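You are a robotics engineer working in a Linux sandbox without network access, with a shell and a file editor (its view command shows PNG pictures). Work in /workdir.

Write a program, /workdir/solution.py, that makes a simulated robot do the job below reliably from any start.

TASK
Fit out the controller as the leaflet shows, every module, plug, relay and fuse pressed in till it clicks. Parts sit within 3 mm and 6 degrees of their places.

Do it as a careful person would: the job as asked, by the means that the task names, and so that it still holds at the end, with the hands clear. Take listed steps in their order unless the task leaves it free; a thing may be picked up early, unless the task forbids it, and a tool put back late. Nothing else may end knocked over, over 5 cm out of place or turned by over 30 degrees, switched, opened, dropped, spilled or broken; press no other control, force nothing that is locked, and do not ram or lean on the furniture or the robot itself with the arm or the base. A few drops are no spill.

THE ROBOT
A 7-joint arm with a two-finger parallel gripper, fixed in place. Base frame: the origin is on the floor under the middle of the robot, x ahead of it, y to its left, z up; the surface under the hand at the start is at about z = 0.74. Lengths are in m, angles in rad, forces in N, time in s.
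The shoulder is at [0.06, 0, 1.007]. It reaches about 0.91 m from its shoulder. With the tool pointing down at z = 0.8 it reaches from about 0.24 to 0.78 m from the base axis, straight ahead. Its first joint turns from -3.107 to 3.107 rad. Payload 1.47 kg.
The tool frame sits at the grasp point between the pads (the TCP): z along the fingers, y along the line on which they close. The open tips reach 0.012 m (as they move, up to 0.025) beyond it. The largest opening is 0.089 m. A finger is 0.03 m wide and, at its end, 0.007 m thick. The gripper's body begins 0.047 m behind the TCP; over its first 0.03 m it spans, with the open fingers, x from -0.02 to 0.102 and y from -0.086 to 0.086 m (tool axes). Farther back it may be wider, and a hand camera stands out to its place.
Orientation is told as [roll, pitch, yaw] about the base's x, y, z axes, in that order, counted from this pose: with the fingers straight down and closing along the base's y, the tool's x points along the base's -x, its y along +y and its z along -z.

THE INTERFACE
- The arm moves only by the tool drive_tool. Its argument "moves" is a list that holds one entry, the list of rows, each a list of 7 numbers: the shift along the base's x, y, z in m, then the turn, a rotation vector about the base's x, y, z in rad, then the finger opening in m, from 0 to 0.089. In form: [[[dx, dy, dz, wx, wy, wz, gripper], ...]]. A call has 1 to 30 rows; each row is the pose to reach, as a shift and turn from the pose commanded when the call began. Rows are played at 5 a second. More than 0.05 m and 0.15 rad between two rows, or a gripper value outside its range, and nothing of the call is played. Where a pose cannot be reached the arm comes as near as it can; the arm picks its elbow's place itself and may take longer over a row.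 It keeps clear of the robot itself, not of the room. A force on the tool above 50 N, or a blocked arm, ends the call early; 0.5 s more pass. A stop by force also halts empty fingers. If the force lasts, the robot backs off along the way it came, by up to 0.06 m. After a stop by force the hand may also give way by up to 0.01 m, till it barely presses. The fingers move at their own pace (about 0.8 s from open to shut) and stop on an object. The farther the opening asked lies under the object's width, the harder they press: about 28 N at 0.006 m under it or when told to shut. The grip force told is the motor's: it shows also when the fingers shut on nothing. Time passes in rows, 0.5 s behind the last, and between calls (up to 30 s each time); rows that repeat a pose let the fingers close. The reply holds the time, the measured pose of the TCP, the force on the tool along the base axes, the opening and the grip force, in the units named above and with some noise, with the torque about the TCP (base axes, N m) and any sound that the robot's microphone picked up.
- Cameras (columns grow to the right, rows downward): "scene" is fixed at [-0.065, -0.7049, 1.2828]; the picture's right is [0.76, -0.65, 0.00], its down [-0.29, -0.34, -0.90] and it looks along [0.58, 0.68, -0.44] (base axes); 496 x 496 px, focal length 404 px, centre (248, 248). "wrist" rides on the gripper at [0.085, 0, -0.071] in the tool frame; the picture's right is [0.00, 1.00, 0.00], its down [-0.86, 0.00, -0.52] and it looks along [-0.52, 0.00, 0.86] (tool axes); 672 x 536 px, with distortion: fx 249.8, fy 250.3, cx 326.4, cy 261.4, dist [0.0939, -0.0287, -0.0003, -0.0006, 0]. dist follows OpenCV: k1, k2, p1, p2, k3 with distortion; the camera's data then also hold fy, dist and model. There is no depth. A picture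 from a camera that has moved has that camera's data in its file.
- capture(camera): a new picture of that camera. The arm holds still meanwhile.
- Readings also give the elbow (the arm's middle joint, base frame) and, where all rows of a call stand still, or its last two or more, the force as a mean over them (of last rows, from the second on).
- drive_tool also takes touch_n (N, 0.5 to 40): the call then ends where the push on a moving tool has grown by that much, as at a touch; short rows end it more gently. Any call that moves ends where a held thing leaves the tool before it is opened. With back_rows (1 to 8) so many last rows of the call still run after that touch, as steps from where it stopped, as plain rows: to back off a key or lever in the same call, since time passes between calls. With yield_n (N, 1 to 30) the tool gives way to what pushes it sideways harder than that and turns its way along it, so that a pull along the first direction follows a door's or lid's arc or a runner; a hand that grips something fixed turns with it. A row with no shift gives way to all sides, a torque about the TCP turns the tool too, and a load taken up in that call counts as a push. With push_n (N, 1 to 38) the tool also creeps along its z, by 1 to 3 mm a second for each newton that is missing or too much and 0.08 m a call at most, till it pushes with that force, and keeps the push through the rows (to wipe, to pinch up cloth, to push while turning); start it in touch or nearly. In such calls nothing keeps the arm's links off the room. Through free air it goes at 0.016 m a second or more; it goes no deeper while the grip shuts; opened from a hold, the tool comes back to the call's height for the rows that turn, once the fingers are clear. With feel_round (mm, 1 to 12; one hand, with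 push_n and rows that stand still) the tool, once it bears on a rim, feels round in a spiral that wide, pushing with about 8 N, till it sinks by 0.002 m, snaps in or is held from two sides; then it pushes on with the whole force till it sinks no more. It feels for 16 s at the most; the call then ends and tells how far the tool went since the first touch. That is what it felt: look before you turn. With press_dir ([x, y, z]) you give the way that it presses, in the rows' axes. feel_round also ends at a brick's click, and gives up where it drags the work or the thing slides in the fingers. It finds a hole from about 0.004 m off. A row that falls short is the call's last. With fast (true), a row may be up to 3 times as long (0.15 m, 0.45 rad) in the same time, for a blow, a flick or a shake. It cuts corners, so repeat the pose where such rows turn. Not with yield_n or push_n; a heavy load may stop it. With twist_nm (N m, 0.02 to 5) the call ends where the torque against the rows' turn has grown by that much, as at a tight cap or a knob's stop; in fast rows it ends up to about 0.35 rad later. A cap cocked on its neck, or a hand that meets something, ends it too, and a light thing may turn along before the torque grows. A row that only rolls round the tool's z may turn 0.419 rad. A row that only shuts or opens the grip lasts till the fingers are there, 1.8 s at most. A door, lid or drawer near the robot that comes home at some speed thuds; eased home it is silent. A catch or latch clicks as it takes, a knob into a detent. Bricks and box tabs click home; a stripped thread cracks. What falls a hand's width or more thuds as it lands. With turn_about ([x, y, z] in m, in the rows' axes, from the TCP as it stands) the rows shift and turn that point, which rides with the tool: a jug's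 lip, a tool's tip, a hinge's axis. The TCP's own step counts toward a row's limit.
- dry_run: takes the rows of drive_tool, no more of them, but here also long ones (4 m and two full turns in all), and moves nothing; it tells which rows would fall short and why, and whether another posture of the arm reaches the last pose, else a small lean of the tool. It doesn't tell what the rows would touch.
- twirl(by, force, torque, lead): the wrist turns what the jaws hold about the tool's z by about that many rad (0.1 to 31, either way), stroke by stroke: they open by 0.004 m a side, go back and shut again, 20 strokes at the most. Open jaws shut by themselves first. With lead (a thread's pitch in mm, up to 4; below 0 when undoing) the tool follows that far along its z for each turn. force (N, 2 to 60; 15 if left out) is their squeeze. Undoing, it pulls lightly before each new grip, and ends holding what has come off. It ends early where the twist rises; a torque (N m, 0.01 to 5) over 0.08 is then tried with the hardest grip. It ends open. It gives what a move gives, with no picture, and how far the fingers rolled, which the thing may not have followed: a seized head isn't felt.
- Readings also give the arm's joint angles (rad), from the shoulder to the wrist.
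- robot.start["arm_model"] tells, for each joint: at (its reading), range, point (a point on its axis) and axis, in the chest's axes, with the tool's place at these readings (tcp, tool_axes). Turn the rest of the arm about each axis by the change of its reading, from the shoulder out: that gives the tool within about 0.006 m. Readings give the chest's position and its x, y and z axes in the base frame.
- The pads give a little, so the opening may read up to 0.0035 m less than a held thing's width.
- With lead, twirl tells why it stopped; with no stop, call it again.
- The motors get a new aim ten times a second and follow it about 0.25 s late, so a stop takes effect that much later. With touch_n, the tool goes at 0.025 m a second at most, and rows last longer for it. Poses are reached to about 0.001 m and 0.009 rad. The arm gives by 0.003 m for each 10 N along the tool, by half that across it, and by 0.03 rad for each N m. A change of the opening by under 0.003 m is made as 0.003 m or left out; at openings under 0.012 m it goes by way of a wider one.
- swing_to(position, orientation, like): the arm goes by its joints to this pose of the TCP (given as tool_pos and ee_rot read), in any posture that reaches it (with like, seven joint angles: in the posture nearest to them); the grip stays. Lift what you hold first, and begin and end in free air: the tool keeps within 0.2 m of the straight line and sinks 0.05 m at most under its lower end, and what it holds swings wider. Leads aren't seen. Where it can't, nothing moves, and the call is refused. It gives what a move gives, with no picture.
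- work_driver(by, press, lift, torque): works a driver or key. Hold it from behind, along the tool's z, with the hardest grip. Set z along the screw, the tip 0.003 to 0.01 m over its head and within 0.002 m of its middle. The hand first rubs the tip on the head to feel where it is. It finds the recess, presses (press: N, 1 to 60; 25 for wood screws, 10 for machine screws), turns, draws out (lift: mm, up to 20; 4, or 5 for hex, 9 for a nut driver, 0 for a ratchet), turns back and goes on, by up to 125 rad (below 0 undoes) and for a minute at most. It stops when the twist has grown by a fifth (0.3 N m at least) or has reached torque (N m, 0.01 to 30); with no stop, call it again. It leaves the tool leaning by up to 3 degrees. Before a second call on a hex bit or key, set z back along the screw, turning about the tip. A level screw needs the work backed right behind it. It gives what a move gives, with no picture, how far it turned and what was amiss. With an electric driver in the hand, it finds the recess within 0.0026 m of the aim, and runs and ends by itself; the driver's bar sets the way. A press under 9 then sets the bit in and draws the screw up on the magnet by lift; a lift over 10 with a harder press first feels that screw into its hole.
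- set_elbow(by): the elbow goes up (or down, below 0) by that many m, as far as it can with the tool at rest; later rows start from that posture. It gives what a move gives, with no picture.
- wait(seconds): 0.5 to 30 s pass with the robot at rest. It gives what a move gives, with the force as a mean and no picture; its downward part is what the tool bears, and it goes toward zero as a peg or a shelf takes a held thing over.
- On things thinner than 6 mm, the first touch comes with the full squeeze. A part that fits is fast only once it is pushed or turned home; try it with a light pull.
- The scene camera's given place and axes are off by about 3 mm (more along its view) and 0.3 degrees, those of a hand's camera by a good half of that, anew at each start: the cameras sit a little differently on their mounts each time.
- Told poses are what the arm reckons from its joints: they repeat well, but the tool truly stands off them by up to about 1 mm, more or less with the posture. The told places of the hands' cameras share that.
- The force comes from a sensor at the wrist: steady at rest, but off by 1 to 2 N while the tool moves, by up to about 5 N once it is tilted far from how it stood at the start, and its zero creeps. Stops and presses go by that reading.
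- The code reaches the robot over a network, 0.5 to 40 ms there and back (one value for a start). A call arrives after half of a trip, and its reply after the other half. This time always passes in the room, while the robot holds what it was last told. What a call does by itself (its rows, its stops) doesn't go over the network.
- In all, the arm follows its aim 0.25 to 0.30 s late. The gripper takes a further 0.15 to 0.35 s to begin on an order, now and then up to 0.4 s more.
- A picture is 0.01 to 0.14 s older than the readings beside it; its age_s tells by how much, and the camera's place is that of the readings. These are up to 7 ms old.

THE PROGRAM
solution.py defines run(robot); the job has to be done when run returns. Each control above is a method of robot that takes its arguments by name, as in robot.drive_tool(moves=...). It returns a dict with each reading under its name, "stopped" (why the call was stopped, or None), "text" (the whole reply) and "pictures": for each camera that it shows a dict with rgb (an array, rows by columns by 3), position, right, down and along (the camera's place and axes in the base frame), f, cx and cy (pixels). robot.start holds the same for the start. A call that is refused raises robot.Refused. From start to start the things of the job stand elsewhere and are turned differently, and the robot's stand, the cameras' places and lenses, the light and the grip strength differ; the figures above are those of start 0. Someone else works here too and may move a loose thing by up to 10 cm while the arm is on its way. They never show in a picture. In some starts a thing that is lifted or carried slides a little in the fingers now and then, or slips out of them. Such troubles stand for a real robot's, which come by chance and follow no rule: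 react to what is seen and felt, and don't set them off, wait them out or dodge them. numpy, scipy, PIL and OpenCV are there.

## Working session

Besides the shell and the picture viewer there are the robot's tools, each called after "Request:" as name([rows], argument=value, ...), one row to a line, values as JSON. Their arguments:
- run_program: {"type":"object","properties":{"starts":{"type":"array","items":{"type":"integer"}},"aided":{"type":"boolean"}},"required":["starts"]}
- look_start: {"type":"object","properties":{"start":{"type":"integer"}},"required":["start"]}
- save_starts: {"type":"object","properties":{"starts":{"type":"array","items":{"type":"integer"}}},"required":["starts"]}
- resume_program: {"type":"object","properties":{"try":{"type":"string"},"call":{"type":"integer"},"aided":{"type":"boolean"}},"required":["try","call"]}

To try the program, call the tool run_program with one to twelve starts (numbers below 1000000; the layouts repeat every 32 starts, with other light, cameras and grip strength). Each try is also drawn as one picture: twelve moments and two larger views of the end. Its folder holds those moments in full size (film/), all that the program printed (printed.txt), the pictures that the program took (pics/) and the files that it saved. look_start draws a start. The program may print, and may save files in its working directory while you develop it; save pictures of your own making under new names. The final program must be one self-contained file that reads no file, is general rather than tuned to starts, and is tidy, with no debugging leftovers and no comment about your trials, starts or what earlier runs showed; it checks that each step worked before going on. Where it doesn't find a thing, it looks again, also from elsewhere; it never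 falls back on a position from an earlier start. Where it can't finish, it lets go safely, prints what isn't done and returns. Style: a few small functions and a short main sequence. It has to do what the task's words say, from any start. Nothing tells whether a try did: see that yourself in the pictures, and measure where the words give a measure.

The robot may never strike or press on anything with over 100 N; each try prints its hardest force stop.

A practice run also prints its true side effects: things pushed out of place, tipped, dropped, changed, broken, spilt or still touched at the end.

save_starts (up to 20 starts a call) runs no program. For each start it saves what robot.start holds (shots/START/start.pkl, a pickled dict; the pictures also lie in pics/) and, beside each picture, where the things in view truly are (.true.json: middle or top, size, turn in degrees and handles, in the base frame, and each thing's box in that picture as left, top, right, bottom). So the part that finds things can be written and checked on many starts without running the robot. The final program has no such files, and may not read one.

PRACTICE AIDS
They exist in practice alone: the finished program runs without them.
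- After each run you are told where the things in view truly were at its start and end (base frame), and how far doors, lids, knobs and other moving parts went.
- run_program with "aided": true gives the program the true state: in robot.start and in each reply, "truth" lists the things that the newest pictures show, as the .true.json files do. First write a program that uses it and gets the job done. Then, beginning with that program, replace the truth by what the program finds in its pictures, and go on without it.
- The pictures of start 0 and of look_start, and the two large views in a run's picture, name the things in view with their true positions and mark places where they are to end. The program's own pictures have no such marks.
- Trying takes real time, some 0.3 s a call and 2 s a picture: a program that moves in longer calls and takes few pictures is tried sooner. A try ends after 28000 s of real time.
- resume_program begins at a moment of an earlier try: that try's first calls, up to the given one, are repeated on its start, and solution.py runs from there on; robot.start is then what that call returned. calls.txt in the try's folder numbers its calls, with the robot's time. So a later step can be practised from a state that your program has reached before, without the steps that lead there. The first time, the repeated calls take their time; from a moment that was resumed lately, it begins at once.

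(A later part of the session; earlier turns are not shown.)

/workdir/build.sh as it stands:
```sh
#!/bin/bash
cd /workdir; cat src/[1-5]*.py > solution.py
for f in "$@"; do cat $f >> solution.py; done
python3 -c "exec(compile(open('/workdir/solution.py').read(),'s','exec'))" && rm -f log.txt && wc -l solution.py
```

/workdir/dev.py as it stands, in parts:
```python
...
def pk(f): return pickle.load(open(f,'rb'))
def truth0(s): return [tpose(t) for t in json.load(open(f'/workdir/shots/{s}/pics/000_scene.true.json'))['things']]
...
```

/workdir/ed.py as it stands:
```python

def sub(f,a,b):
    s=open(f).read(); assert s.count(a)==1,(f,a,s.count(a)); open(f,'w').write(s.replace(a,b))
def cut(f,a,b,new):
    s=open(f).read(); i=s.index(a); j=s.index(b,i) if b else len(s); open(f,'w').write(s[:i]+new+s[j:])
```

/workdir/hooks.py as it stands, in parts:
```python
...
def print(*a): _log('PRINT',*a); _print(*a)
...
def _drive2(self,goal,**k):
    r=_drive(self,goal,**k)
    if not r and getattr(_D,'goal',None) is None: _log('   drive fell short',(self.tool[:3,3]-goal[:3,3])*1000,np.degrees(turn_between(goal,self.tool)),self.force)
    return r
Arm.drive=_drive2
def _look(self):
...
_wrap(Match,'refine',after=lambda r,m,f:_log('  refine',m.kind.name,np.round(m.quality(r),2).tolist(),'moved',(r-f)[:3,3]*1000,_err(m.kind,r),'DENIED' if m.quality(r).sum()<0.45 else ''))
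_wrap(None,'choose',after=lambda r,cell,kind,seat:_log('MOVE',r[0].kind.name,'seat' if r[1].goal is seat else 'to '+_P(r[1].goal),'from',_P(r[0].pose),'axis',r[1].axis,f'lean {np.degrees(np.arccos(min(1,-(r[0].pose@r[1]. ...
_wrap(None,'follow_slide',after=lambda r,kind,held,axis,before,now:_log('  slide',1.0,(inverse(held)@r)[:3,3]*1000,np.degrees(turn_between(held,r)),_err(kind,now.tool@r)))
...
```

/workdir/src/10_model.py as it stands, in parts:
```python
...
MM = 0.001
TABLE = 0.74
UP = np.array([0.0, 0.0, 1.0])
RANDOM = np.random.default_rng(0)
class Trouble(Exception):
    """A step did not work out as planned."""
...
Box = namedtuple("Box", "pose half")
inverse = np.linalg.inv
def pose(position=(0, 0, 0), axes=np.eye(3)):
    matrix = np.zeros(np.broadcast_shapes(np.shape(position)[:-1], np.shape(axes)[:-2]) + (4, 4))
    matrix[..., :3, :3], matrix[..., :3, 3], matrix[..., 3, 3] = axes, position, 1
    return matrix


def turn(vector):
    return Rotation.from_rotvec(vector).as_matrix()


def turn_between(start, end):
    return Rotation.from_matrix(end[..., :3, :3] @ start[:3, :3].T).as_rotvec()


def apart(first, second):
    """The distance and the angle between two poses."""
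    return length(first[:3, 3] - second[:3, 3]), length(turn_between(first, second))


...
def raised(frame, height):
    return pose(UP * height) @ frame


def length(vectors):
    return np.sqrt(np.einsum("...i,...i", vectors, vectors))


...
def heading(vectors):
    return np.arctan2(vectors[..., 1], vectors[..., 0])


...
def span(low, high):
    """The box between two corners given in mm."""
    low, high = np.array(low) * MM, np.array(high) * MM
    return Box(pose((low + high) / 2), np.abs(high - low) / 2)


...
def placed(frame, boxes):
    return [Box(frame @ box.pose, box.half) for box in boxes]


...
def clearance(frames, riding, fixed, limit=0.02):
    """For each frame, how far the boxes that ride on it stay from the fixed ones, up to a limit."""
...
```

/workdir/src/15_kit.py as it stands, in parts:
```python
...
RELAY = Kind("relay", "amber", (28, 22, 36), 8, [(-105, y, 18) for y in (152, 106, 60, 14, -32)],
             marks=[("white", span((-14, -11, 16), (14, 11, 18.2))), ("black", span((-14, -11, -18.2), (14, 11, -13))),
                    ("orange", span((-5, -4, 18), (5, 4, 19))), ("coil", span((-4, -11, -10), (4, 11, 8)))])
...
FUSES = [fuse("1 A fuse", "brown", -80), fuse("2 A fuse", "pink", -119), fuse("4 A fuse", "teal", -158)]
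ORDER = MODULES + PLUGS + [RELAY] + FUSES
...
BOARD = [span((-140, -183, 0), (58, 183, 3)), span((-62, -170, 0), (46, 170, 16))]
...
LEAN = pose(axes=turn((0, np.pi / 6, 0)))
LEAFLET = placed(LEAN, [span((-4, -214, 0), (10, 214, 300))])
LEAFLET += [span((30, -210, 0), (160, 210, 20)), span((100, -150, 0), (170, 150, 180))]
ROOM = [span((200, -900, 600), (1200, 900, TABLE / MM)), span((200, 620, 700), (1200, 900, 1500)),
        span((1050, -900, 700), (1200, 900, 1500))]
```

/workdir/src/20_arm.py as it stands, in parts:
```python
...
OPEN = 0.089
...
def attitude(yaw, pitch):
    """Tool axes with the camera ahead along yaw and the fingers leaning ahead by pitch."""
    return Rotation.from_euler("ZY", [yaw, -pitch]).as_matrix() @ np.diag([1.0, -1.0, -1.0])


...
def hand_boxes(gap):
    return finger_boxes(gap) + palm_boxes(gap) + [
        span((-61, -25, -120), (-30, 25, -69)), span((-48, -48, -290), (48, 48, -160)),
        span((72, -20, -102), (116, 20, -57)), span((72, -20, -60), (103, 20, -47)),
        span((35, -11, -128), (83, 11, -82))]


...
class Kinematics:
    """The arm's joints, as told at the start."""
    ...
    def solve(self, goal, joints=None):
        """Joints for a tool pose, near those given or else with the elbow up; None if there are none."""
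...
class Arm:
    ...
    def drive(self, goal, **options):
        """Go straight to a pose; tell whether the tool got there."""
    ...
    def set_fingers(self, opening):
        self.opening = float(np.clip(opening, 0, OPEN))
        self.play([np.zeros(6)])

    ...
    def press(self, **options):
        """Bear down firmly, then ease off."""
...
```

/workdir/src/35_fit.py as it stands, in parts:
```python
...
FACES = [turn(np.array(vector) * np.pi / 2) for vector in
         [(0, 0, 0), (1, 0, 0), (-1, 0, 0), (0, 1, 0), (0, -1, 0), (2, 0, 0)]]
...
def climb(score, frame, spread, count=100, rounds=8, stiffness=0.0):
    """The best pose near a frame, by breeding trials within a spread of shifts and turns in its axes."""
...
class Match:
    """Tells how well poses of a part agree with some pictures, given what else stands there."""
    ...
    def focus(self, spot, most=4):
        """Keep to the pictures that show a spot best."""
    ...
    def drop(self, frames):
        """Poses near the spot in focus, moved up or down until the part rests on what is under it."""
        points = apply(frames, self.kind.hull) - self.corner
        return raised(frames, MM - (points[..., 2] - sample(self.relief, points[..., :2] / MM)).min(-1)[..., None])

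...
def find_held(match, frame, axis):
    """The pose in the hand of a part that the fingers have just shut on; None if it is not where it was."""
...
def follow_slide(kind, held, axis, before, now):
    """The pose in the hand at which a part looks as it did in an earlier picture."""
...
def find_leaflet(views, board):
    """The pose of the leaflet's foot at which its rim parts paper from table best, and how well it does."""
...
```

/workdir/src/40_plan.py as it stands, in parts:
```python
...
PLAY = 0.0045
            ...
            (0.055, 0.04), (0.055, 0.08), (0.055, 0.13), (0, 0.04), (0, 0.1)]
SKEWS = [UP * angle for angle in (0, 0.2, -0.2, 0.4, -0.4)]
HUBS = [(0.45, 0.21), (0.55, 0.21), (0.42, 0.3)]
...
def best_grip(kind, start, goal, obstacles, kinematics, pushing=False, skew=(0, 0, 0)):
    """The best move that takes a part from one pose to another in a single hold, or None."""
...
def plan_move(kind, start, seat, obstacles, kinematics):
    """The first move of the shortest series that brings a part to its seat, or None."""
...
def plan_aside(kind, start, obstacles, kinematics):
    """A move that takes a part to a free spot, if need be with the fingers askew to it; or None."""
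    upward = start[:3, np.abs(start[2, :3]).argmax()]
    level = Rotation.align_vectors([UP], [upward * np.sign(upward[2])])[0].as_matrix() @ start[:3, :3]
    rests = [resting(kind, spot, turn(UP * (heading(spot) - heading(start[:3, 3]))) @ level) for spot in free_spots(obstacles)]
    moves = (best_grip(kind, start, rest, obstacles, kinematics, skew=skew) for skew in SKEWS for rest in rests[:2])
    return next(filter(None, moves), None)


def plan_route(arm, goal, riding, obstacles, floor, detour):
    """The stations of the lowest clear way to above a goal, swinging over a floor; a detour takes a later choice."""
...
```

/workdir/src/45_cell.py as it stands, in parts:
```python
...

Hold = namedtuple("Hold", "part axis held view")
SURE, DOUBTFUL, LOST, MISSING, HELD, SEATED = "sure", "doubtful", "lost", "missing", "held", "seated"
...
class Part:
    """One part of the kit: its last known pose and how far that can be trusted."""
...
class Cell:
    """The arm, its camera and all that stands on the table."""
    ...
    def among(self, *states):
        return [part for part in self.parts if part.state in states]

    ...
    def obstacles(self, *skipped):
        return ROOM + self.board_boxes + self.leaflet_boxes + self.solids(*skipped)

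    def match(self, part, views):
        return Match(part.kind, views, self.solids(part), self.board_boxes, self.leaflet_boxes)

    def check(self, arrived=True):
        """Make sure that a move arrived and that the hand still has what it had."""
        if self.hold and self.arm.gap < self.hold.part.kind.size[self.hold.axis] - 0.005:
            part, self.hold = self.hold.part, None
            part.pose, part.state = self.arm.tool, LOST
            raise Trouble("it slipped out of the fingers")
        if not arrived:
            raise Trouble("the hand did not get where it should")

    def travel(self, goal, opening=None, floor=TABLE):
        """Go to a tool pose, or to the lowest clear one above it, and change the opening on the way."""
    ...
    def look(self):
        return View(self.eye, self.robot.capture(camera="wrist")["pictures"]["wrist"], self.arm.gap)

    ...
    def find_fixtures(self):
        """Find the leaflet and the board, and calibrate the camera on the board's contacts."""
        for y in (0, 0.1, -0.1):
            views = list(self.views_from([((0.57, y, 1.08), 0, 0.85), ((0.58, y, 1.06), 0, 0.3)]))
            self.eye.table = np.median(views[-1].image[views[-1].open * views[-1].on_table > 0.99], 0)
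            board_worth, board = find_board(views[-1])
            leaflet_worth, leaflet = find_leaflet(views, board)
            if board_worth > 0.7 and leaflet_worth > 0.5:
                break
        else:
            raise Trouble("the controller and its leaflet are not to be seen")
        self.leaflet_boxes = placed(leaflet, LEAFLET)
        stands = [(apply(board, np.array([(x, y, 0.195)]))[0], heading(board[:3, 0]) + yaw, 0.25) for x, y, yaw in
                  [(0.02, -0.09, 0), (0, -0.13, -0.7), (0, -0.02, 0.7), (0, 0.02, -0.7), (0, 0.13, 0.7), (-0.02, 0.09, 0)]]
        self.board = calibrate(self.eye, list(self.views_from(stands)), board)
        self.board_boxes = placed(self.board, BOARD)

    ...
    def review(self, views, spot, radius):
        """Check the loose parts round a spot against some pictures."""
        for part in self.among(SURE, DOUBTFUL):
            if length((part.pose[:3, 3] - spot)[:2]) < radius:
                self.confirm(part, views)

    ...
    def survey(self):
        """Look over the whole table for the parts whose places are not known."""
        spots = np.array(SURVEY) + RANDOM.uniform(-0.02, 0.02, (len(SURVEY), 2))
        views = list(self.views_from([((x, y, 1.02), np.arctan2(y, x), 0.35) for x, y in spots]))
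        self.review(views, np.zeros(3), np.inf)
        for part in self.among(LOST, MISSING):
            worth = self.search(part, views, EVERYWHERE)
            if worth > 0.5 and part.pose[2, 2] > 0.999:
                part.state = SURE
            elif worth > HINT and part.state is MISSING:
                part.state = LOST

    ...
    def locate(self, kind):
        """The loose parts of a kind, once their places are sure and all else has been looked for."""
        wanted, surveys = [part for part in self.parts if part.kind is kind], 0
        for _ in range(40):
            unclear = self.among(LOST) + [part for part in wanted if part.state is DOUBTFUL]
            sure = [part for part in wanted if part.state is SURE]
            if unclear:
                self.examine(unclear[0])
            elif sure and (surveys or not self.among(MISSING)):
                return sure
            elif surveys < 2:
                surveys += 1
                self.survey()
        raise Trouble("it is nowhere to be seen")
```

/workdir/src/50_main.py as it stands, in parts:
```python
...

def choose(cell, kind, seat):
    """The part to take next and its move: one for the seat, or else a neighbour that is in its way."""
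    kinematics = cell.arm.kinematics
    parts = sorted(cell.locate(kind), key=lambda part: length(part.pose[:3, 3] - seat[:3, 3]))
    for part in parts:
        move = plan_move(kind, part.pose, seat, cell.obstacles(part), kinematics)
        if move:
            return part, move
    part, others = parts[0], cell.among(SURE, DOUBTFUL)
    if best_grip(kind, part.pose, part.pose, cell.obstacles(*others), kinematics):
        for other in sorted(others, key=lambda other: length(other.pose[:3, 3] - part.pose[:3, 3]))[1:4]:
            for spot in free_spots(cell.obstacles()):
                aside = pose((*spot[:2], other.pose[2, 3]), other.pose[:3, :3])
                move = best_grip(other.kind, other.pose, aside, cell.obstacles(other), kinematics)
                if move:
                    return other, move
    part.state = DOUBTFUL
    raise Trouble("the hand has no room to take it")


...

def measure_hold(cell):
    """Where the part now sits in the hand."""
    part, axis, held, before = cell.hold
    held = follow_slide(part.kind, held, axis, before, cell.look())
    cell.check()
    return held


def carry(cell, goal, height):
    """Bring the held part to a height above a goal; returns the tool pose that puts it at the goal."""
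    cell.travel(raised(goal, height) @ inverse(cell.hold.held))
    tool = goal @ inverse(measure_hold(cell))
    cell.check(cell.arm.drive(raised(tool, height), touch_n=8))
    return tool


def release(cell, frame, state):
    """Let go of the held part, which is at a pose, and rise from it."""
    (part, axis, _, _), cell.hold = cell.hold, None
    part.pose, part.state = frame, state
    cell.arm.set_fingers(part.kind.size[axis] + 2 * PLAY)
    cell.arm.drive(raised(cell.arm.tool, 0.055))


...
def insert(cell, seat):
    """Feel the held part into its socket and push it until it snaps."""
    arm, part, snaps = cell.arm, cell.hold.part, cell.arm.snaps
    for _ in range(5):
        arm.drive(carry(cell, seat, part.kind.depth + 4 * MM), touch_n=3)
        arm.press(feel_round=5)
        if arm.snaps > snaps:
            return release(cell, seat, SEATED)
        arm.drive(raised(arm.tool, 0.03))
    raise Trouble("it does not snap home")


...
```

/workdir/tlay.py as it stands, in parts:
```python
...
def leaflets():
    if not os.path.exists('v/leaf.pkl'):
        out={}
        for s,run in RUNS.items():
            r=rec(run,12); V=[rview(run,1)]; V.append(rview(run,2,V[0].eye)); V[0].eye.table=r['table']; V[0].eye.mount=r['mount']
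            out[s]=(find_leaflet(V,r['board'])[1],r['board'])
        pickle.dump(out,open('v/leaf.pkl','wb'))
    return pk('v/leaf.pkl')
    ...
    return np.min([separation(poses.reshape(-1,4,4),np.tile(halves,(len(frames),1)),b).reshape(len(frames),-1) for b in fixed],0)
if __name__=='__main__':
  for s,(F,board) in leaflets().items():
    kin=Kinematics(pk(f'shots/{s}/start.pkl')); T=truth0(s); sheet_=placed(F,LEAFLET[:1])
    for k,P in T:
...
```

```bash
cd /workdir && python3 - <<'E'
from ed import *
f='src/15_kit.py'
sub(f,'span((-4, -214, 0), (10, 214, 300))','span((-3, -212.5, 0), (8, 212.5, 300))')
sub(f,'span((30, -210, 0), (160, 210, 20))','span((0, -212.5, 0), (160, 212.5, 6))')
f='src/45_cell.py'
sub(f,'Hold = namedtuple("Hold", "part axis held view")','Hold = namedtuple("Hold", "part move held view")')
sub(f,'self.hold.part.kind.size[self.hold.axis]','self.hold.part.kind.size[self.hold.move.axis]')
sub(f,'leaflet_worth > 0.5','leaflet_worth > 0.4')
sub(f,'''        self.review(views, np.zeros(3), np.inf)
''','''        if len(views) < 4:
            raise Trouble("the camera cannot be brought over the table")
        worth, leaflet = find_leaflet(views, self.board)
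        if worth > 0.8:
            self.leaflet_boxes = placed(leaflet, LEAFLET)
        self.review(views, np.zeros(3), np.inf)
''')
sub(f,'''                self.survey()
        raise''','''                self.survey()
            else:
                break
        raise''')
f='src/50_main.py'
cut(f,'def choose','def measure_hold','''def make_room(cell, part, depth=2):
    """A part and its move to a free spot: the part itself, or else a neighbour that is in its way; or None."""
    kinematics, loose = cell.arm.kinematics, cell.among(SURE, DOUBTFUL)
    move = plan_aside(part.kind, part.pose, cell.obstacles(part), kinematics)
    if move:
        return part, move
    move = depth and plan_aside(part.kind, part.pose, cell.obstacles(*loose), kinematics)
    hand = placed(part.pose @ move.grip, hand_boxes(move.breadth + 2 * PLAY)) if move else []
    blockers = [other for other in loose if other is not part and clearance(other.pose[None], other.kind.bulk, hand)[0] < PLAY]
    return next(filter(None, (make_room(cell, other, depth - 1) for other in blockers)), None)


def choose(cell, kind, seat):
    """The part to take next and its move: towards the seat, or else to make room."""
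    parts = sorted(cell.locate(kind), key=lambda part: length(part.pose[:3, 3] - seat[:3, 3]))
    for part in parts:
        move = plan_move(kind, part.pose, seat, cell.obstacles(part), cell.arm.kinematics)
        if move:
            return part, move
    choice = make_room(cell, parts[0])
    if choice is None:
        parts[0].state = DOUBTFUL
        raise Trouble("the hand has no room to take it")
    return choice


def pick(cell, part, move):
    """Take a part with the planned grip, looking at it before and after."""
    arm, planned, width = cell.arm, part.pose, part.kind.size[move.axis]
    cell.travel(raised(planned @ move.grip, 0.07), min(OPEN, move.breadth + 2 * PLAY))
    cell.review([cell.look()], planned[:3, 3], 0.13)
    if cell.among(LOST) or apart(part.pose, planned)[0] > 0.004:
        raise Trouble("things are not where they were")
    part.state = LOST
    cell.check(arm.drive(raised(part.pose @ move.grip, 0.05), touch_n=6) and arm.drive(part.pose @ move.grip, touch_n=6))
    arm.set_fingers(0)
    view, askew = cell.look(), move.breadth > width + MM
    held = inverse(arm.tool) @ part.pose if askew else find_held(cell.match(part, [view]), part.pose, move.axis)
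    if held is None or not width - 0.004 < arm.gap < move.breadth + 0.002:
        arm.set_fingers(move.breadth + 2 * PLAY)
        raise Trouble("the fingers did not shut on it squarely")
    cell.hold, part.state = Hold(part, move, held, view), HELD


''')
sub(f,'''    part, axis, held, before = cell.hold
    held = follow_slide(part.kind, held, axis, before, cell.look())''','''    part, move, held, before = cell.hold
    held = follow_slide(part.kind, held, move.axis, before, cell.look())''')
sub(f,'''    (part, axis, _, _), cell.hold = cell.hold, None''','''    (part, move, _, _), cell.hold = cell.hold, None''')
sub(f,'cell.arm.set_fingers(part.kind.size[axis] + 2 * PLAY)','cell.arm.set_fingers(move.breadth + 2 * PLAY)')
cut(f,'''    for _ in range(5):
        arm.drive(carry''','''    raise Trouble("it does not snap''','''    for _ in range(6):
        tool = carry(cell, seat, part.kind.depth + 4 * MM)
        arm.drive(tool, touch_n=3)
        cell.check()
        if arm.tool[2, 3] < tool[2, 3] + part.kind.depth + 2 * MM:
            arm.press(feel_round=5)
        if arm.snaps > snaps:
            return release(cell, seat, SEATED)
        arm.drive(raised(arm.tool, 0.03))
''')
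sub(f,'''    cell.check(cell.arm.drive(raised(tool, height), touch_n=8))
    return tool''','''    cell.arm.drive(raised(tool, height), touch_n=5)
    cell.check()
    return tool''')
E
cat > tsim.py <<'E'
from dev import *
from multiprocessing import Pool
import types
board=pose((0.6445,-0.02,TABLE)); leaf=placed(pose((0.80,-0.02,TABLE)),LEAFLET)
def scene(seed):
    RANDOM.bit_generator.state=np.random.default_rng(seed).bit_generator.state
    R=np.random.default_rng(seed); s=int(R.integers(16)); kin=Kinematics(pk(f'shots/{s}/start.pkl')); T=truth0(s); T.sort(key=lambda e:ORDER.index(e[0]))
    i=int(R.integers(len(T))); n=0; seats=[]
    for k,P in T: seats.append(board@k.seats[n if k is RELAY else 0]); n+=k is RELAY
    k,P=T[i]; seat=seats[i]; others=[(k2,seats[j] if j<i else Q,SEATED if j<i else SURE) for j,(k2,Q) in enumerate(T) if j!=i]
    if i>=12 and R.random()<0.6: k=FUSES[int(R.integers(3))]; seat=board@k.seats[0]
    solids=placed(board,BOARD)+leaf+[b for k2,Q,_ in others for b in placed(Q,k2.bulk)]
    m=Match(k,[],solids); m.focus(P[:3,3])
    while True:
        p=P[:3,3]+(seat-P)[:3,3]*(0 if seed%2 else R.uniform(0.5,1))+R.normal(size=3)*0.03
        m.focus(p); F=pose(p,turn(UP*R.uniform(0,6.3))@FACES[int(R.integers(6))])
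        for sp in (1,0.5): F=m.drop(climb(lambda fr:-m.drop(fr)[:,2,3],F,np.r_[[0.003]*3,[0.15]*3]*sp,140,12,0.0002)[1])
        if abs(F[2,:3]).max()>0.995:
            ax=abs(F[2,:3]).argmax(); F=m.drop(pose(F[:3,3],turn(np.cross(F[:3,ax]*np.sign(F[2,ax]),UP))@F[:3,:3]))
        on=clearance(F[None],k.bulk,leaf+[b for k2,Q,_ in others if length(Q[:2,3]-board[:2,3])>0.22 for b in placed(Q,k2.bulk)])[0]
        if on>0.001 and clearance(F[None],k.bulk,solids)[0]>-0.002: return kin,k,F,seat,others
def mkcell(kin,items,board,leaf):
    cell=Cell.__new__(Cell); cell.parts=[]; cell.board=board; cell.board_boxes=placed(board,BOARD); cell.leaflet_boxes=leaf
    for k,P,s in items: p=Part(k); p.pose=P; p.state=s; cell.parts.append(p)
    cell.arm=types.SimpleNamespace(kinematics=kin,tool=pose((0.5,0,1),attitude(0,0))); cell.arm.joints=kin.solve(cell.arm.tool)
    return cell
def route(arm,goal,riding,obs):
    r=plan_route(arm,goal,riding,obs,TABLE,0); arm.tool=r[-1].above; arm.joints=arm.kinematics.solve(arm.tool,r[-1].joints)
    if arm.joints is None: raise Trouble('above unsolved')
def simulate(cell,target,seat):
    arm=cell.arm; kin=arm.kinematics; cell.locate=lambda kind:[target]; tr=''
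    for n in range(1,9):
        try: part,m=choose(cell,target.kind,seat)
        except Trouble: return 'NOPLAN',tr
        k=part.kind; F=part.pose; obs=cell.obstacles(part); w=k.size[m.axis]; hand=hand_boxes(min(OPEN,m.breadth+2*PLAY)); stage='hover'
        tr+='n' if part is not target else 'k' if m.breadth>w+MM else 's' if m.goal is seat else 'r'
        try:
            route(arm,raised(F@m.grip,0.07),hand,cell.obstacles()); arm.tool=F@m.grip; arm.joints=kin.solve(arm.tool,arm.joints); stage='carry'
            if arm.joints is None: raise Trouble('ik')
            route(arm,raised(m.goal,0.012)@m.grip,hand_boxes(w)+placed(inverse(m.grip),k.bulk),obs); stage='leave'
            arm.tool=raised(m.goal@m.grip,0.055); arm.joints=kin.solve(arm.tool,arm.joints); part.pose=m.goal
            if arm.joints is None: raise Trouble('ik')
            route(arm,pose((0.5,0,1),attitude(0,0)),hand,cell.obstacles())
        except Trouble as e: return f'{stage}:{e}',tr
        if m.goal is seat: part.state=SEATED; return 'ok',tr
    return 'LOOP',tr
def one(seed):
    kin,k,F,seat,others=scene(seed); t=time.time(); cell=mkcell(kin,[(k,F,SURE)]+others,board,leaf)
    res,tr=simulate(cell,cell.parts[0],seat)
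    q=(inverse(board)@F)[:3,3]*1000
    if res!='ok' or time.time()-t>25: print(seed,k.name,res,tr,f'{time.time()-t:.0f}s',q.round().tolist(),F[2,:3].round(2).tolist(),f'r{length(F[:2,3]):.2f}',flush=True)
    return res,tr
if __name__=='__main__':
    from collections import Counter
    ids=range(int(sys.argv[2]),int(sys.argv[3])) if sys.argv[1]=='r' else list(map(int,sys.argv[1:]))
    for k in ORDER: k.grips
    with Pool(2) as p: print(Counter(p.map(one,ids,1)))
E
cat > tlay2.py <<'E'
from tlay import leaflets
from tsim import *
for s,(F,board) in leaflets().items():
    if len(sys.argv)>1 and str(s) not in sys.argv: continue
    kin=Kinematics(pk(f'shots/{s}/start.pkl')); T=truth0(s); T.sort(key=lambda e:ORDER.index(e[0]))
    cell=mkcell(kin,[(k,P,SURE) for k,P in T],board,placed(F,LEAFLET))
    print(s,[simulate(cell,p,board@p.kind.seats[0]) for p in cell.parts[:6]])
E
export OMP_NUM_THREADS=1 OPENBLAS_NUM_THREADS=1; python3 tlay2.py 4; time python3 tsim.py r 0 300
```

```text
4 [('ok', 'rs'), ('ok', 's'), ('ok', 's'), ('ok', 's'), ('ok', 's'), ('ok', 's')]
48 supply plug NOPLAN  7s [-6.0, 100.0, 30.0] [-1.0, -0.0, 0.0] r0.64
52 red plug NOPLAN  7s [-10.0, -119.0, 29.0] [0.0, 0.0, -1.0] r0.65
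75 output module NOPLAN  0s [40.0, -418.0, 14.0] [0.0, -1.0, 0.0] r0.81
84 green plug NOPLAN  10s [-80.0, -90.0, 16.0] [0.0, -0.0, -1.0] r0.58
166 green plug NOPLAN  6s [11.0, -13.0, 80.0] [-0.0, 1.0, -0.0] r0.66
174 relay ok rrrs 33s [-134.0, 85.0, 21.0] [-0.0, -0.0, -1.0] r0.51
187 analogue module NOPLAN  0s [159.0, -313.0, 14.0] [0.0, 1.0, 0.0] r0.87
190 blue plug NOPLAN  10s [-80.0, 122.0, 16.0] [-0.0, 0.0, 1.0] r0.57
288 green plug NOPLAN  5s [-21.0, -17.0, 81.0] [-0.18, -0.9, -0.39] r0.62
Counter({('ok', 'rrs'): 132, ('ok', 'rs'): 103, ('ok', 's'): 43, ('NOPLAN', ''): 8, ('ok', 'krs'): 5, ('ok', 'krrs'): 4, ('ok', 'ks'): 2, ('ok', 'rrrs'): 2, ('ok', 'nrrs'): 1})
real	8m11.287s
user	15m5.255s
sys	0m5.419s
```

```bash
cd /workdir && export OMP_NUM_THREADS=1 OPENBLAS_NUM_THREADS=1; cat > t2.py <<'E'
from tsim import *
import dev
def test(seed):
    kin,k,F,seat,others=scene(seed); cell=mkcell(kin,[(k,F,SURE)]+others,board,leaf); obs=cell.obstacles(cell.parts[0]); out=[]
    sets={'yaw.6':[UP*a for a in (0.6,-0.6,0.8,-0.8)],'roll.2':[np.array(v)*0.2 for v in ((1,0,0),(-1,0,0),(0,1,0),(0,-1,0))],'rollyaw':[np.array((0,-0.2,a)) for a in (0.2,-0.2,0.4,-0.4)],'plain':[UP*a for a in (0, 0.2, -0.2, 0.4, -0.4)]}
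    for name,S in sets.items():
        dev.SKEWS[:]=S
        for tight in (0,0.0025):
            m=plan_aside(k,F,obs[:1]+[Box(b.pose,np.maximum(b.half-tight,0)) for b in obs[1:]],kin)
            if m: out.append(name+('T' if tight else '')); break
    print(seed,k.name,np.degrees(heading(F[:3,np.argsort(abs(F[2,:3]))[0]])-heading(F[:3,3])).round(),out,flush=True)
with Pool(2) as p: p.map(test,[48,52,75,84,166,187,190,288],1)
E
python3 t2.py
```

```text
52 red plug 12.0 []
75 output module 99.0 ['roll.2']
48 supply plug 88.0 []
166 green plug -122.0 ['yaw.6', 'roll.2T', 'rollyawT', 'plainT']
187 analogue module -30.0 []
84 green plug -112.0 ['yaw.6', 'roll.2T', 'plainT']
288 green plug 16.0 ['roll.2T', 'rollyaw', 'plainT']
190 blue plug -61.0 ['yaw.6', 'roll.2T']
```

```bash
cd /workdir && python3 - <<'E'
from ed import *
f='src/40_plan.py'
sub(f,'SKEWS = [UP * angle for angle in (0, 0.2, -0.2, 0.4, -0.4)]','SKEWS = np.vstack([np.outer((0, 1, -1, 2, -2, 3, -3), UP), [(0, -1, 0), (1, 0, 0), (-1, 0, 0)]]) * 0.2')
sub(f,'''    moves = (best_grip(kind, start, rest, obstacles, kinematics, skew=skew) for skew in SKEWS for rest in rests[:2])
''','''    slimmer = [box if box is ROOM[0] else Box(box.pose, np.maximum(box.half - 2 * MM, 0)) for box in obstacles]
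    moves = (best_grip(kind, start, rest, boxes, kinematics, skew=skew * RANDOM.uniform(0.9, 1.1))
             for boxes in (obstacles, slimmer) for skew in SKEWS for rest in rests[:2])
''')
f='src/50_main.py'
sub(f,'''    part.state = LOST
    cell.check(arm.drive(raised(part.pose @ move.grip, 0.05), touch_n=6) and arm.drive(part.pose @ move.grip, touch_n=6))
''','''    tool, part.state = part.pose @ move.grip, LOST
    cell.check(arm.drive(raised(tool, 0.05), touch_n=6))
    cell.check(arm.drive(tool, touch_n=6) or apart(arm.tool, tool)[0] < 0.003)
''')
sub('hooks.py',"np.degrees(turn_between(goal,self.tool)),self.force)\n    return r\nArm.drive","np.degrees(turn_between(goal,self.tool)),self.force,str(self.stopped)[:20])\n    return r\nArm.drive")
sub('hooks.py',"'axis',r[1].axis,","'axis',r[1].axis,'SKEW' if r[1].breadth>r[0].kind.size[r[1].axis]+MM else '',")
E
./build.sh hooks.py; rm -rf runs/00* runs/010* runs/011*; (while true; do ps -eo rss,comm --sort=-rss | head -5 | awk 'NR>1{printf "%d:%s ", $1/1024,$2}'; free -m | awk 'NR==2{print "used",$3}'; sleep 10; done > mem.log 2>&1 &)
```

```text
1422 solution.py
```

Request:
run_program(starts=[33,36,34,35,42,43,44,45], aided=true)

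```text
start 33: the program ran to its end; ended at 1525 s after 1190 calls; force stops 0; side effects: none; picture: runs/019_start33/film.png
truly, at the start (base frame, m): grey power module middle [0.786, 0.333, 0.771], turned -66.0 degrees; orange supply plug middle [0.516, -0.227, 0.753], turned -77.0 degrees; black processor module middle [0.727, -0.252, 0.771], turned -115.0 degrees; purple memory key middle [0.473, 0.427, 0.753], turned -109.0 degrees; blue input module middle [0.659, 0.352, 0.771], turned -80.0 degrees; blue terminal plug middle [0.565, 0.309, 0.753], turned -84.0 degrees; red output module middle [0.788, -0.349, 0.771], turned -75.0 degrees; red terminal plug middle [0.463, -0.27, 0.753], turned -102.0 degrees; yellow analogue module middle [0.678, -0.379, 0.771], turned -107.0 degrees; yellow terminal plug middle [0.589, -0.335, 0.753], turned -114.0 degrees; green bus module middle [0.66, 0.215, 0.771], turned -76.0 degrees; green terminal plug middle [0.574, 0.232, 0.753], turned -59.0 degrees; plug-in relay middle [0.413, 0.32, 0.758], turned -84.0 degrees; plug-in relay middle [0.394, -0.168, 0.758], turned -114.0 degrees; plug-in relay middle [0.405, 0.258, 0.758], turned -86.0 degrees; plug-in relay middle [0.366, -0.239, 0.758], turned -54.0 degrees
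truly, at the end (base frame, m): grey power module middle [0.646, 0.116, 0.787], turned -90.0 degrees; orange supply plug middle [0.628, 0.116, 0.825], turned -90.0 degrees; black processor module middle [0.646, 0.052, 0.791], turned -90.0 degrees; purple memory key middle [0.463, 0.426, 0.753], turned -106.0 degrees; blue input module middle [0.646, -0.01, 0.787], turned -90.0 degrees; blue terminal plug middle [0.565, 0.309, 0.753], turned -84.0 degrees; red output module middle [0.646, -0.062, 0.787], turned -90.0 degrees; red terminal plug middle [0.463, -0.27, 0.753], turned -102.0 degrees; yellow analogue module middle [0.646, -0.114, 0.787], turned -90.0 degrees; yellow terminal plug middle [0.589, -0.335, 0.753], turned -114.0 degrees; green bus module middle [0.646, -0.166, 0.787], turned -90.0 degrees; green terminal plug middle [0.574, 0.232, 0.753], turned -59.0 degrees; plug-in relay middle [0.413, 0.32, 0.758], turned -84.0 degrees; plug-in relay middle [0.394, -0.168, 0.758], turned -114.0 degrees; plug-in relay middle [0.405, 0.258, 0.758], turned -86.0 degrees; plug-in relay middle [0.366, -0.239, 0.758], turned -54.0 degrees
power module: the hand did not get where it should
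memory key: it does not snap home
memory key: it does not snap home
memory key: it does not snap home
memory key: it does not snap home
memory key: it does not snap home
memory key: it does not snap home
memory key: it does not snap home
memory key: it does not snap home
memory key: it does not snap home
memory key: it does not snap home
memory key: it does not snap home
memory key: it does not snap home
memory key: it does not snap home
memory key: it does not snap home
Not fitted: memory key, blue plug, red plug, yellow plug, green plug, relay, relay, relay, relay, relay, 1 A fuse, 2 A fuse, 4 A fuse

start 36: the program ran to its end; ended at 1464 s after 931 calls; force stops 0; side effects: none; picture: runs/019_start36/film.png
truly, at the start (base frame, m): grey power module middle [0.793, 0.293, 0.771], turned -68.0 degrees; orange supply plug middle [0.552, -0.305, 0.753], turned -112.0 degrees; black processor module middle [0.744, -0.268, 0.771], turned -93.0 degrees; purple memory key middle [0.516, 0.345, 0.753], turned -117.0 degrees; blue input module middle [0.68, 0.3, 0.771], turned -113.0 degrees; blue terminal plug middle [0.512, 0.292, 0.753], turned -66.0 degrees; red output module middle [0.71, -0.469, 0.771], turned -63.0 degrees; red terminal plug middle [0.465, -0.314, 0.753], turned -59.0 degrees; yellow analogue module middle [0.764, -0.37, 0.771], turned -56.0 degrees; yellow terminal plug middle [0.616, -0.324, 0.753], turned -65.0 degrees; green bus module middle [0.676, 0.213, 0.771], turned -78.0 degrees; green terminal plug middle [0.506, 0.201, 0.753], turned -64.0 degrees; plug-in relay middle [0.404, 0.392, 0.758], turned -77.0 degrees; plug-in relay middle [0.446, -0.163, 0.758], turned -79.0 degrees; plug-in relay middle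 [0.409, 0.321, 0.758], turned -45.0 degrees; plug-in relay middle [0.599, -0.231, 0.758], turned -112.0 degrees
truly, at the end (base frame, m): grey power module middle [0.646, 0.116, 0.787], turned -90.0 degrees; orange supply plug middle [0.628, 0.116, 0.825], turned -90.0 degrees; black processor module middle [0.646, 0.048, 0.787], turned -90.0 degrees; purple memory key middle [0.628, 0.048, 0.825], turned -90.0 degrees; blue input module middle [0.646, -0.01, 0.787], turned -90.0 degrees; blue terminal plug middle [0.628, -0.01, 0.825], turned -90.0 degrees; red output module middle [0.646, -0.062, 0.787], turned -90.0 degrees; red terminal plug middle [0.628, -0.062, 0.825], turned -90.0 degrees; yellow analogue module middle [0.646, -0.114, 0.787], turned -90.0 degrees; yellow terminal plug middle [0.628, -0.114, 0.825], turned -90.0 degrees; green bus module middle [0.646, -0.166, 0.787], turned -90.0 degrees; green terminal plug middle [0.628, -0.166, 0.825], turned -90.0 degrees; plug-in relay middle [0.404, 0.392, 0.758], turned -77.0 degrees; plug-in relay middle [0.539, 0.086, 0.776], turned -90.0 degrees; plug-in relay middle [0.409, 0.321, 0.758], turned -45.0 degrees; plug-in relay middle [0.599, -0.231, 0.758], turned -112.0 degrees
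relay: the fingers did not shut on it squarely
relay: the hand did not get where it should
relay: the hand did not get where it should
relay: the hand did not get where it should
relay: the hand did not get where it should
relay: the hand did not get where it should
relay: the hand did not get where it should
relay: the hand did not get where it should
relay: the hand did not get where it should
relay: the hand did not get where it should
relay: the hand did not get where it should
relay: the hand did not get where it should
relay: the hand did not get where it should
relay: the hand did not get where it should
relay: the hand did not get where it should
Not fitted: relay, relay, relay, 1 A fuse, 2 A fuse, 4 A fuse

start 34: the program ran to its end; ended at 1011 s after 653 calls; force stops 0; side effects: none; picture: runs/019_start34/film.png
truly, at the start (base frame, m): grey power module middle [0.688, 0.385, 0.771], turned -113.0 degrees; orange supply plug middle [0.617, -0.238, 0.753], turned -81.0 degrees; black processor module middle [0.772, -0.241, 0.771], turned -69.0 degrees; purple memory key middle [0.471, 0.426, 0.753], turned -77.0 degrees; blue input module middle [0.681, 0.293, 0.771], turned -98.0 degrees; blue terminal plug middle [0.461, 0.186, 0.753], turned -114.0 degrees; red output module middle [0.647, -0.429, 0.771], turned -88.0 degrees; red terminal plug middle [0.441, -0.258, 0.753], turned -89.0 degrees; yellow analogue module middle [0.672, -0.355, 0.771], turned -79.0 degrees; yellow terminal plug middle [0.595, -0.373, 0.753], turned -89.0 degrees; green bus module middle [0.656, 0.229, 0.771], turned -107.0 degrees; green terminal plug middle [0.546, 0.209, 0.753], turned -104.0 degrees; plug-in relay middle [0.425, 0.392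, 0.758], turned -105.0 degrees; plug-in relay middle [0.417, -0.203, 0.758], turned -57.0 degrees; plug-in relay middle [0.369, 0.174, 0.758], turned -71.0 degrees; plug-in relay middle [0.399, -0.329, 0.758], turned -70.0 degrees
truly, at the end (base frame, m): grey power module middle [0.646, 0.116, 0.787], turned -90.0 degrees; orange supply plug middle [0.628, 0.116, 0.825], turned -90.0 degrees; black processor module middle [0.646, 0.048, 0.787], turned -90.0 degrees; purple memory key middle [0.628, 0.048, 0.825], turned -90.0 degrees; blue input module middle [0.646, -0.01, 0.787], turned -90.0 degrees; blue terminal plug middle [0.628, -0.01, 0.825], turned -90.0 degrees; red output module middle [0.646, -0.062, 0.787], turned -90.0 degrees; red terminal plug middle [0.628, -0.062, 0.825], turned -90.0 degrees; yellow analogue module middle [0.646, -0.114, 0.787], turned -90.0 degrees; yellow terminal plug middle [0.628, -0.114, 0.825], turned -90.0 degrees; green bus module middle [0.646, -0.166, 0.787], turned -90.0 degrees; green terminal plug middle [0.628, -0.166, 0.825], turned -90.0 degrees; plug-in relay middle [0.539, -0.052, 0.776], turned -90.0 degrees; plug-in relay middle [0.539, 0.04, 0.776], turned -90.0 degrees; plug-in relay middle [0.539, 0.086, 0.776], turned -90.0 degrees; plug-in relay middle [0.539, -0.006, 0.776], turned -90.0 degrees
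processor module: it slipped out of the fingers
All parts are fitted.

start 35: the program ran to its end; ended at 1309 s after 864 calls; force stops 0; side effects: none; picture: runs/019_start35/film.png
truly, at the start (base frame, m): grey power module middle [0.793, 0.364, 0.771], turned -70.0 degrees; orange supply plug middle [0.474, -0.224, 0.753], turned -87.0 degrees; black processor module middle [0.679, -0.231, 0.771], turned -90.0 degrees; purple memory key middle [0.524, 0.43, 0.753], turned -99.0 degrees; blue input module middle [0.671, 0.362, 0.771], turned -61.0 degrees; blue terminal plug middle [0.459, 0.287, 0.753], turned -96.0 degrees; red output module middle [0.789, -0.426, 0.771], turned -126.0 degrees; red terminal plug middle [0.669, -0.329, 0.753], turned -89.0 degrees; yellow analogue module middle [0.751, -0.336, 0.771], turned -55.0 degrees; yellow terminal plug middle [0.492, -0.272, 0.753], turned -91.0 degrees; green bus module middle [0.695, 0.229, 0.771], turned -112.0 degrees; green terminal plug middle [0.591, 0.22, 0.753], turned -112.0 degrees; plug-in relay middle [0.412, 0.338, 0.758], turned -123.0 degrees; plug-in relay middle [0.465, -0.179, 0.758], turned -58.0 degrees; plug-in relay middle [0.418, 0.239, 0.758], turned -114.0 degrees; plug-in relay middle [0.475, -0.331, 0.758], turned -112.0 degrees
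truly, at the end (base frame, m): grey power module middle [0.646, 0.116, 0.787], turned -90.0 degrees; orange supply plug middle [0.628, 0.116, 0.825], turned -90.0 degrees; black processor module middle [0.646, 0.048, 0.787], turned -90.0 degrees; purple memory key middle [0.628, 0.048, 0.825], turned -90.0 degrees; blue input module middle [0.646, -0.01, 0.787], turned -90.0 degrees; blue terminal plug middle [0.628, -0.01, 0.825], turned -90.0 degrees; red output module middle [0.646, -0.062, 0.787], turned -90.0 degrees; red terminal plug middle [0.628, -0.062, 0.825], turned -90.0 degrees; yellow analogue module middle [0.646, -0.114, 0.787], turned -90.0 degrees; yellow terminal plug middle [0.628, -0.114, 0.825], turned -90.0 degrees; green bus module middle [0.646, -0.166, 0.787], turned -90.0 degrees; green terminal plug middle [0.628, -0.166, 0.825], turned -90.0 degrees; plug-in relay middle [0.539, -0.052, 0.776], turned -90.0 degrees; plug-in relay middle [0.539, 0.04, 0.776], turned -90.0 degrees; plug-in relay middle [0.539, 0.132, 0.776], turned -90.0 degrees; plug-in relay middle [0.539, -0.006, 0.776], turned -90.0 degrees
analogue module: it slipped out of the fingers
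analogue module: the hand did not get where it should
memory key: it does not snap home
All parts are fitted.

start 42: the program ran to its end; ended at 1084 s after 688 calls; force stops 0; side effects: none; picture: runs/019_start42/film.png
truly, at the start (base frame, m): grey power module middle [0.609, 0.46, 0.771], turned -96.0 degrees; orange supply plug middle [0.613, -0.221, 0.753], turned -82.0 degrees; black processor module middle [0.733, -0.28, 0.771], turned -78.0 degrees; purple memory key middle [0.619, 0.349, 0.753], turned -81.0 degrees; blue input module middle [0.717, 0.291, 0.771], turned -85.0 degrees; blue terminal plug middle [0.532, 0.277, 0.753], turned -120.0 degrees; red output module middle [0.674, -0.449, 0.771], turned -52.0 degrees; red terminal plug middle [0.666, -0.345, 0.753], turned -111.0 degrees; yellow analogue module middle [0.797, -0.349, 0.771], turned -95.0 degrees; yellow terminal plug middle [0.543, -0.225, 0.753], turned -109.0 degrees; green bus module middle [0.692, 0.188, 0.771], turned -88.0 degrees; green terminal plug middle [0.567, 0.18, 0.753], turned -92.0 degrees; plug-in relay middle [0.437, 0.272, 0.758], turned -84.0 degrees; plug-in relay middle [0.421, -0.282, 0.758], turned -111.0 degrees; plug-in relay middle [0.441, 0.211, 0.758], turned -100.0 degrees; plug-in relay middle [0.466, -0.341, 0.758], turned -126.0 degrees
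truly, at the end (base frame, m): grey power module middle [0.646, 0.116, 0.787], turned -90.0 degrees; orange supply plug middle [0.628, 0.116, 0.825], turned -91.0 degrees; black processor module middle [0.646, 0.048, 0.787], turned -90.0 degrees; purple memory key middle [0.628, 0.048, 0.825], turned -90.0 degrees; blue input module middle [0.646, -0.01, 0.787], turned -90.0 degrees; blue terminal plug middle [0.628, -0.01, 0.825], turned -90.0 degrees; red output module middle [0.646, -0.062, 0.787], turned -90.0 degrees; red terminal plug middle [0.628, -0.062, 0.825], turned -90.0 degrees; yellow analogue module middle [0.646, -0.114, 0.787], turned -90.0 degrees; yellow terminal plug middle [0.628, -0.114, 0.825], turned -90.0 degrees; green bus module middle [0.646, -0.166, 0.787], turned -90.0 degrees; green terminal plug middle [0.628, -0.166, 0.825], turned -91.0 degrees; plug-in relay middle [0.539, 0.04, 0.776], turned -90.0 degrees; plug-in relay middle [0.539, -0.006, 0.776], turned -90.0 degrees; plug-in relay middle [0.539, 0.132, 0.776], turned -90.0 degrees; plug-in relay middle [0.539, -0.052, 0.776], turned -90.0 degrees
analogue module: it slipped out of the fingers
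All parts are fitted.

start 43: the program ran to its end; ended at 1138 s after 709 calls; force stops 0; side effects: none; picture: runs/019_start43/film.png
truly, at the start (base frame, m): grey power module middle [0.726, 0.434, 0.771], turned -110.0 degrees; orange supply plug middle [0.603, -0.307, 0.753], turned -71.0 degrees; black processor module middle [0.782, -0.264, 0.771], turned -63.0 degrees; purple memory key middle [0.551, 0.28, 0.753], turned -116.0 degrees; blue input module middle [0.788, 0.306, 0.771], turned -121.0 degrees; blue terminal plug middle [0.606, 0.269, 0.753], turned -93.0 degrees; red output module middle [0.683, -0.45, 0.771], turned -67.0 degrees; red terminal plug middle [0.587, -0.367, 0.753], turned -103.0 degrees; yellow analogue module middle [0.68, -0.343, 0.771], turned -76.0 degrees; yellow terminal plug middle [0.657, -0.229, 0.753], turned -77.0 degrees; green bus module middle [0.669, 0.198, 0.771], turned -76.0 degrees; green terminal plug middle [0.536, 0.244, 0.753], turned -93.0 degrees; plug-in relay middle [0.624, 0.401, 0.758], turned -117.0 degrees; plug-in relay middle [0.507, -0.231, 0.758], turned -117.0 degrees; plug-in relay middle [0.378, 0.241, 0.758], turned -59.0 degrees; plug-in relay middle [0.423, -0.337, 0.758], turned -76.0 degrees
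truly, at the end (base frame, m): grey power module middle [0.646, 0.116, 0.787], turned -90.0 degrees; orange supply plug middle [0.628, 0.116, 0.825], turned -90.0 degrees; black processor module middle [0.646, 0.048, 0.787], turned -90.0 degrees; purple memory key middle [0.628, 0.048, 0.825], turned -91.0 degrees; blue input module middle [0.646, -0.01, 0.787], turned -90.0 degrees; blue terminal plug middle [0.628, -0.01, 0.825], turned -90.0 degrees; red output module middle [0.646, -0.062, 0.787], turned -90.0 degrees; red terminal plug middle [0.628, -0.062, 0.825], turned -90.0 degrees; yellow analogue module middle [0.646, -0.114, 0.787], turned -90.0 degrees; yellow terminal plug middle [0.657, -0.229, 0.753], turned -77.0 degrees; green bus module middle [0.646, -0.166, 0.787], turned -90.0 degrees; green terminal plug middle [0.536, 0.244, 0.753], turned -93.0 degrees; plug-in relay middle [0.624, 0.401, 0.758], turned -117.0 degrees; plug-in relay middle [0.507, -0.231, 0.758], turned -117.0 degrees; plug-in relay middle [0.378, 0.241, 0.758], turned -59.0 degrees; plug-in relay middle [0.423, -0.337, 0.758], turned -76.0 degrees
yellow plug: the hand did not get where it should
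yellow plug: the hand did not get where it should
yellow plug: the hand did not get where it should
yellow plug: the hand did not get where it should
yellow plug: the hand did not get where it should
yellow plug: the hand did not get where it should
yellow plug: the hand did not get where it should
yellow plug: the hand did not get where it should
yellow plug: the hand did not get where it should
yellow plug: the hand did not get where it should
yellow plug: the hand did not get where it should
yellow plug: the hand did not get where it should
yellow plug: the hand did not get where it should
yellow plug: the hand did not get where it should
Not fitted: yellow plug, green plug, relay, relay, relay, relay, relay, 1 A fuse, 2 A fuse, 4 A fuse

start 44: the program ran to its end; ended at 903 s after 571 calls; force stops 0; side effects: none; picture: runs/019_start44/film.png
truly, at the start (base frame, m): grey power module middle [0.755, 0.391, 0.771], turned -75.0 degrees; orange supply plug middle [0.48, -0.142, 0.753], turned -61.0 degrees; black processor module middle [0.71, -0.228, 0.771], turned -68.0 degrees; purple memory key middle [0.554, 0.383, 0.753], turned -111.0 degrees; blue input module middle [0.801, 0.262, 0.771], turned -82.0 degrees; blue terminal plug middle [0.522, 0.241, 0.753], turned -69.0 degrees; red output module middle [0.715, -0.423, 0.771], turned -64.0 degrees; red terminal plug middle [0.522, -0.333, 0.753], turned -79.0 degrees; yellow analogue module middle [0.659, -0.341, 0.771], turned -100.0 degrees; yellow terminal plug middle [0.471, -0.221, 0.753], turned -79.0 degrees; green bus module middle [0.69, 0.222, 0.771], turned -88.0 degrees; green terminal plug middle [0.475, 0.123, 0.753], turned -117.0 degrees; plug-in relay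 middle [0.448, 0.259, 0.758], turned -130.0 degrees; plug-in relay middle [0.414, -0.178, 0.758], turned -58.0 degrees; plug-in relay middle [0.635, 0.288, 0.758], turned -51.0 degrees; plug-in relay middle [0.39, -0.256, 0.758], turned -116.0 degrees
truly, at the end (base frame, m): grey power module middle [0.646, 0.116, 0.787], turned -90.0 degrees; orange supply plug middle [0.628, 0.116, 0.825], turned -90.0 degrees; black processor module middle [0.646, 0.048, 0.787], turned -90.0 degrees; purple memory key middle [0.628, 0.048, 0.825], turned -90.0 degrees; blue input module middle [0.646, -0.01, 0.787], turned -90.0 degrees; blue terminal plug middle [0.628, -0.01, 0.825], turned -90.0 degrees; red output module middle [0.646, -0.062, 0.787], turned -90.0 degrees; red terminal plug middle [0.628, -0.062, 0.825], turned -90.0 degrees; yellow analogue module middle [0.646, -0.114, 0.787], turned -90.0 degrees; yellow terminal plug middle [0.628, -0.114, 0.825], turned -90.0 degrees; green bus module middle [0.646, -0.166, 0.787], turned -90.0 degrees; green terminal plug middle [0.628, -0.166, 0.825], turned -90.0 degrees; plug-in relay middle [0.539, 0.086, 0.776], turned -89.0 degrees; plug-in relay middle [0.539, 0.04, 0.776], turned -90.0 degrees; plug-in relay middle [0.539, -0.052, 0.776], turned -89.0 degrees; plug-in relay middle [0.539, -0.006, 0.776], turned -90.0 degrees
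All parts are fitted.

start 45: the program ran to its end; ended at 1487 s after 944 calls; force stops 0; side effects: none; picture: runs/019_start45/film.png
truly, at the start (base frame, m): grey power module middle [0.761, 0.41, 0.771], turned -63.0 degrees; orange supply plug middle [0.522, -0.282, 0.753], turned -53.0 degrees; black processor module middle [0.72, -0.248, 0.771], turned -98.0 degrees; purple memory key middle [0.586, 0.342, 0.753], turned -58.0 degrees; blue input module middle [0.726, 0.316, 0.771], turned -116.0 degrees; blue terminal plug middle [0.499, 0.3, 0.753], turned -73.0 degrees; red output module middle [0.726, -0.423, 0.771], turned -108.0 degrees; red terminal plug middle [0.444, -0.364, 0.753], turned -132.0 degrees; yellow analogue module middle [0.686, -0.354, 0.771], turned -86.0 degrees; yellow terminal plug middle [0.44, -0.282, 0.753], turned -100.0 degrees; green bus module middle [0.67, 0.231, 0.771], turned -117.0 degrees; green terminal plug middle [0.492, 0.226, 0.753], turned -111.0 degrees; plug-in relay middle [0.639, 0.39, 0.758], turned -126.0 degrees; plug-in relay middle [0.642, -0.247, 0.758], turned -108.0 degrees; plug-in relay middle [0.4, 0.287, 0.758], turned -58.0 degrees; plug-in relay middle [0.505, -0.233, 0.758], turned -77.0 degrees
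truly, at the end (base frame, m): grey power module middle [0.646, 0.116, 0.787], turned -90.0 degrees; orange supply plug middle [0.628, 0.116, 0.825], turned -90.0 degrees; black processor module middle [0.646, 0.048, 0.787], turned -90.0 degrees; purple memory key middle [0.628, 0.048, 0.825], turned -90.0 degrees; blue input module middle [0.646, -0.01, 0.787], turned -90.0 degrees; blue terminal plug middle [0.628, -0.01, 0.825], turned -90.0 degrees; red output module middle [0.646, -0.062, 0.787], turned -90.0 degrees; red terminal plug middle [0.628, -0.062, 0.825], turned -90.0 degrees; yellow analogue module middle [0.646, -0.114, 0.787], turned -90.0 degrees; yellow terminal plug middle [0.628, -0.114, 0.825], turned -90.0 degrees; green bus module middle [0.646, -0.166, 0.787], turned -90.0 degrees; green terminal plug middle [0.628, -0.166, 0.825], turned -90.0 degrees; plug-in relay middle [0.539, -0.052, 0.776], turned -90.0 degrees; plug-in relay middle [0.539, -0.006, 0.776], turned -90.0 degrees; plug-in relay middle [0.539, 0.086, 0.776], turned -90.0 degrees; plug-in relay middle [0.539, 0.04, 0.776], turned -89.0 degrees
output module: it slipped out of the fingers
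output module: there is no clear way
output module: it slipped out of the fingers
output module: the fingers did not shut on it squarely
output module: it slipped out of the fingers
output module: it slipped out of the fingers
output module: the fingers did not shut on it squarely
All parts are fitted.
```

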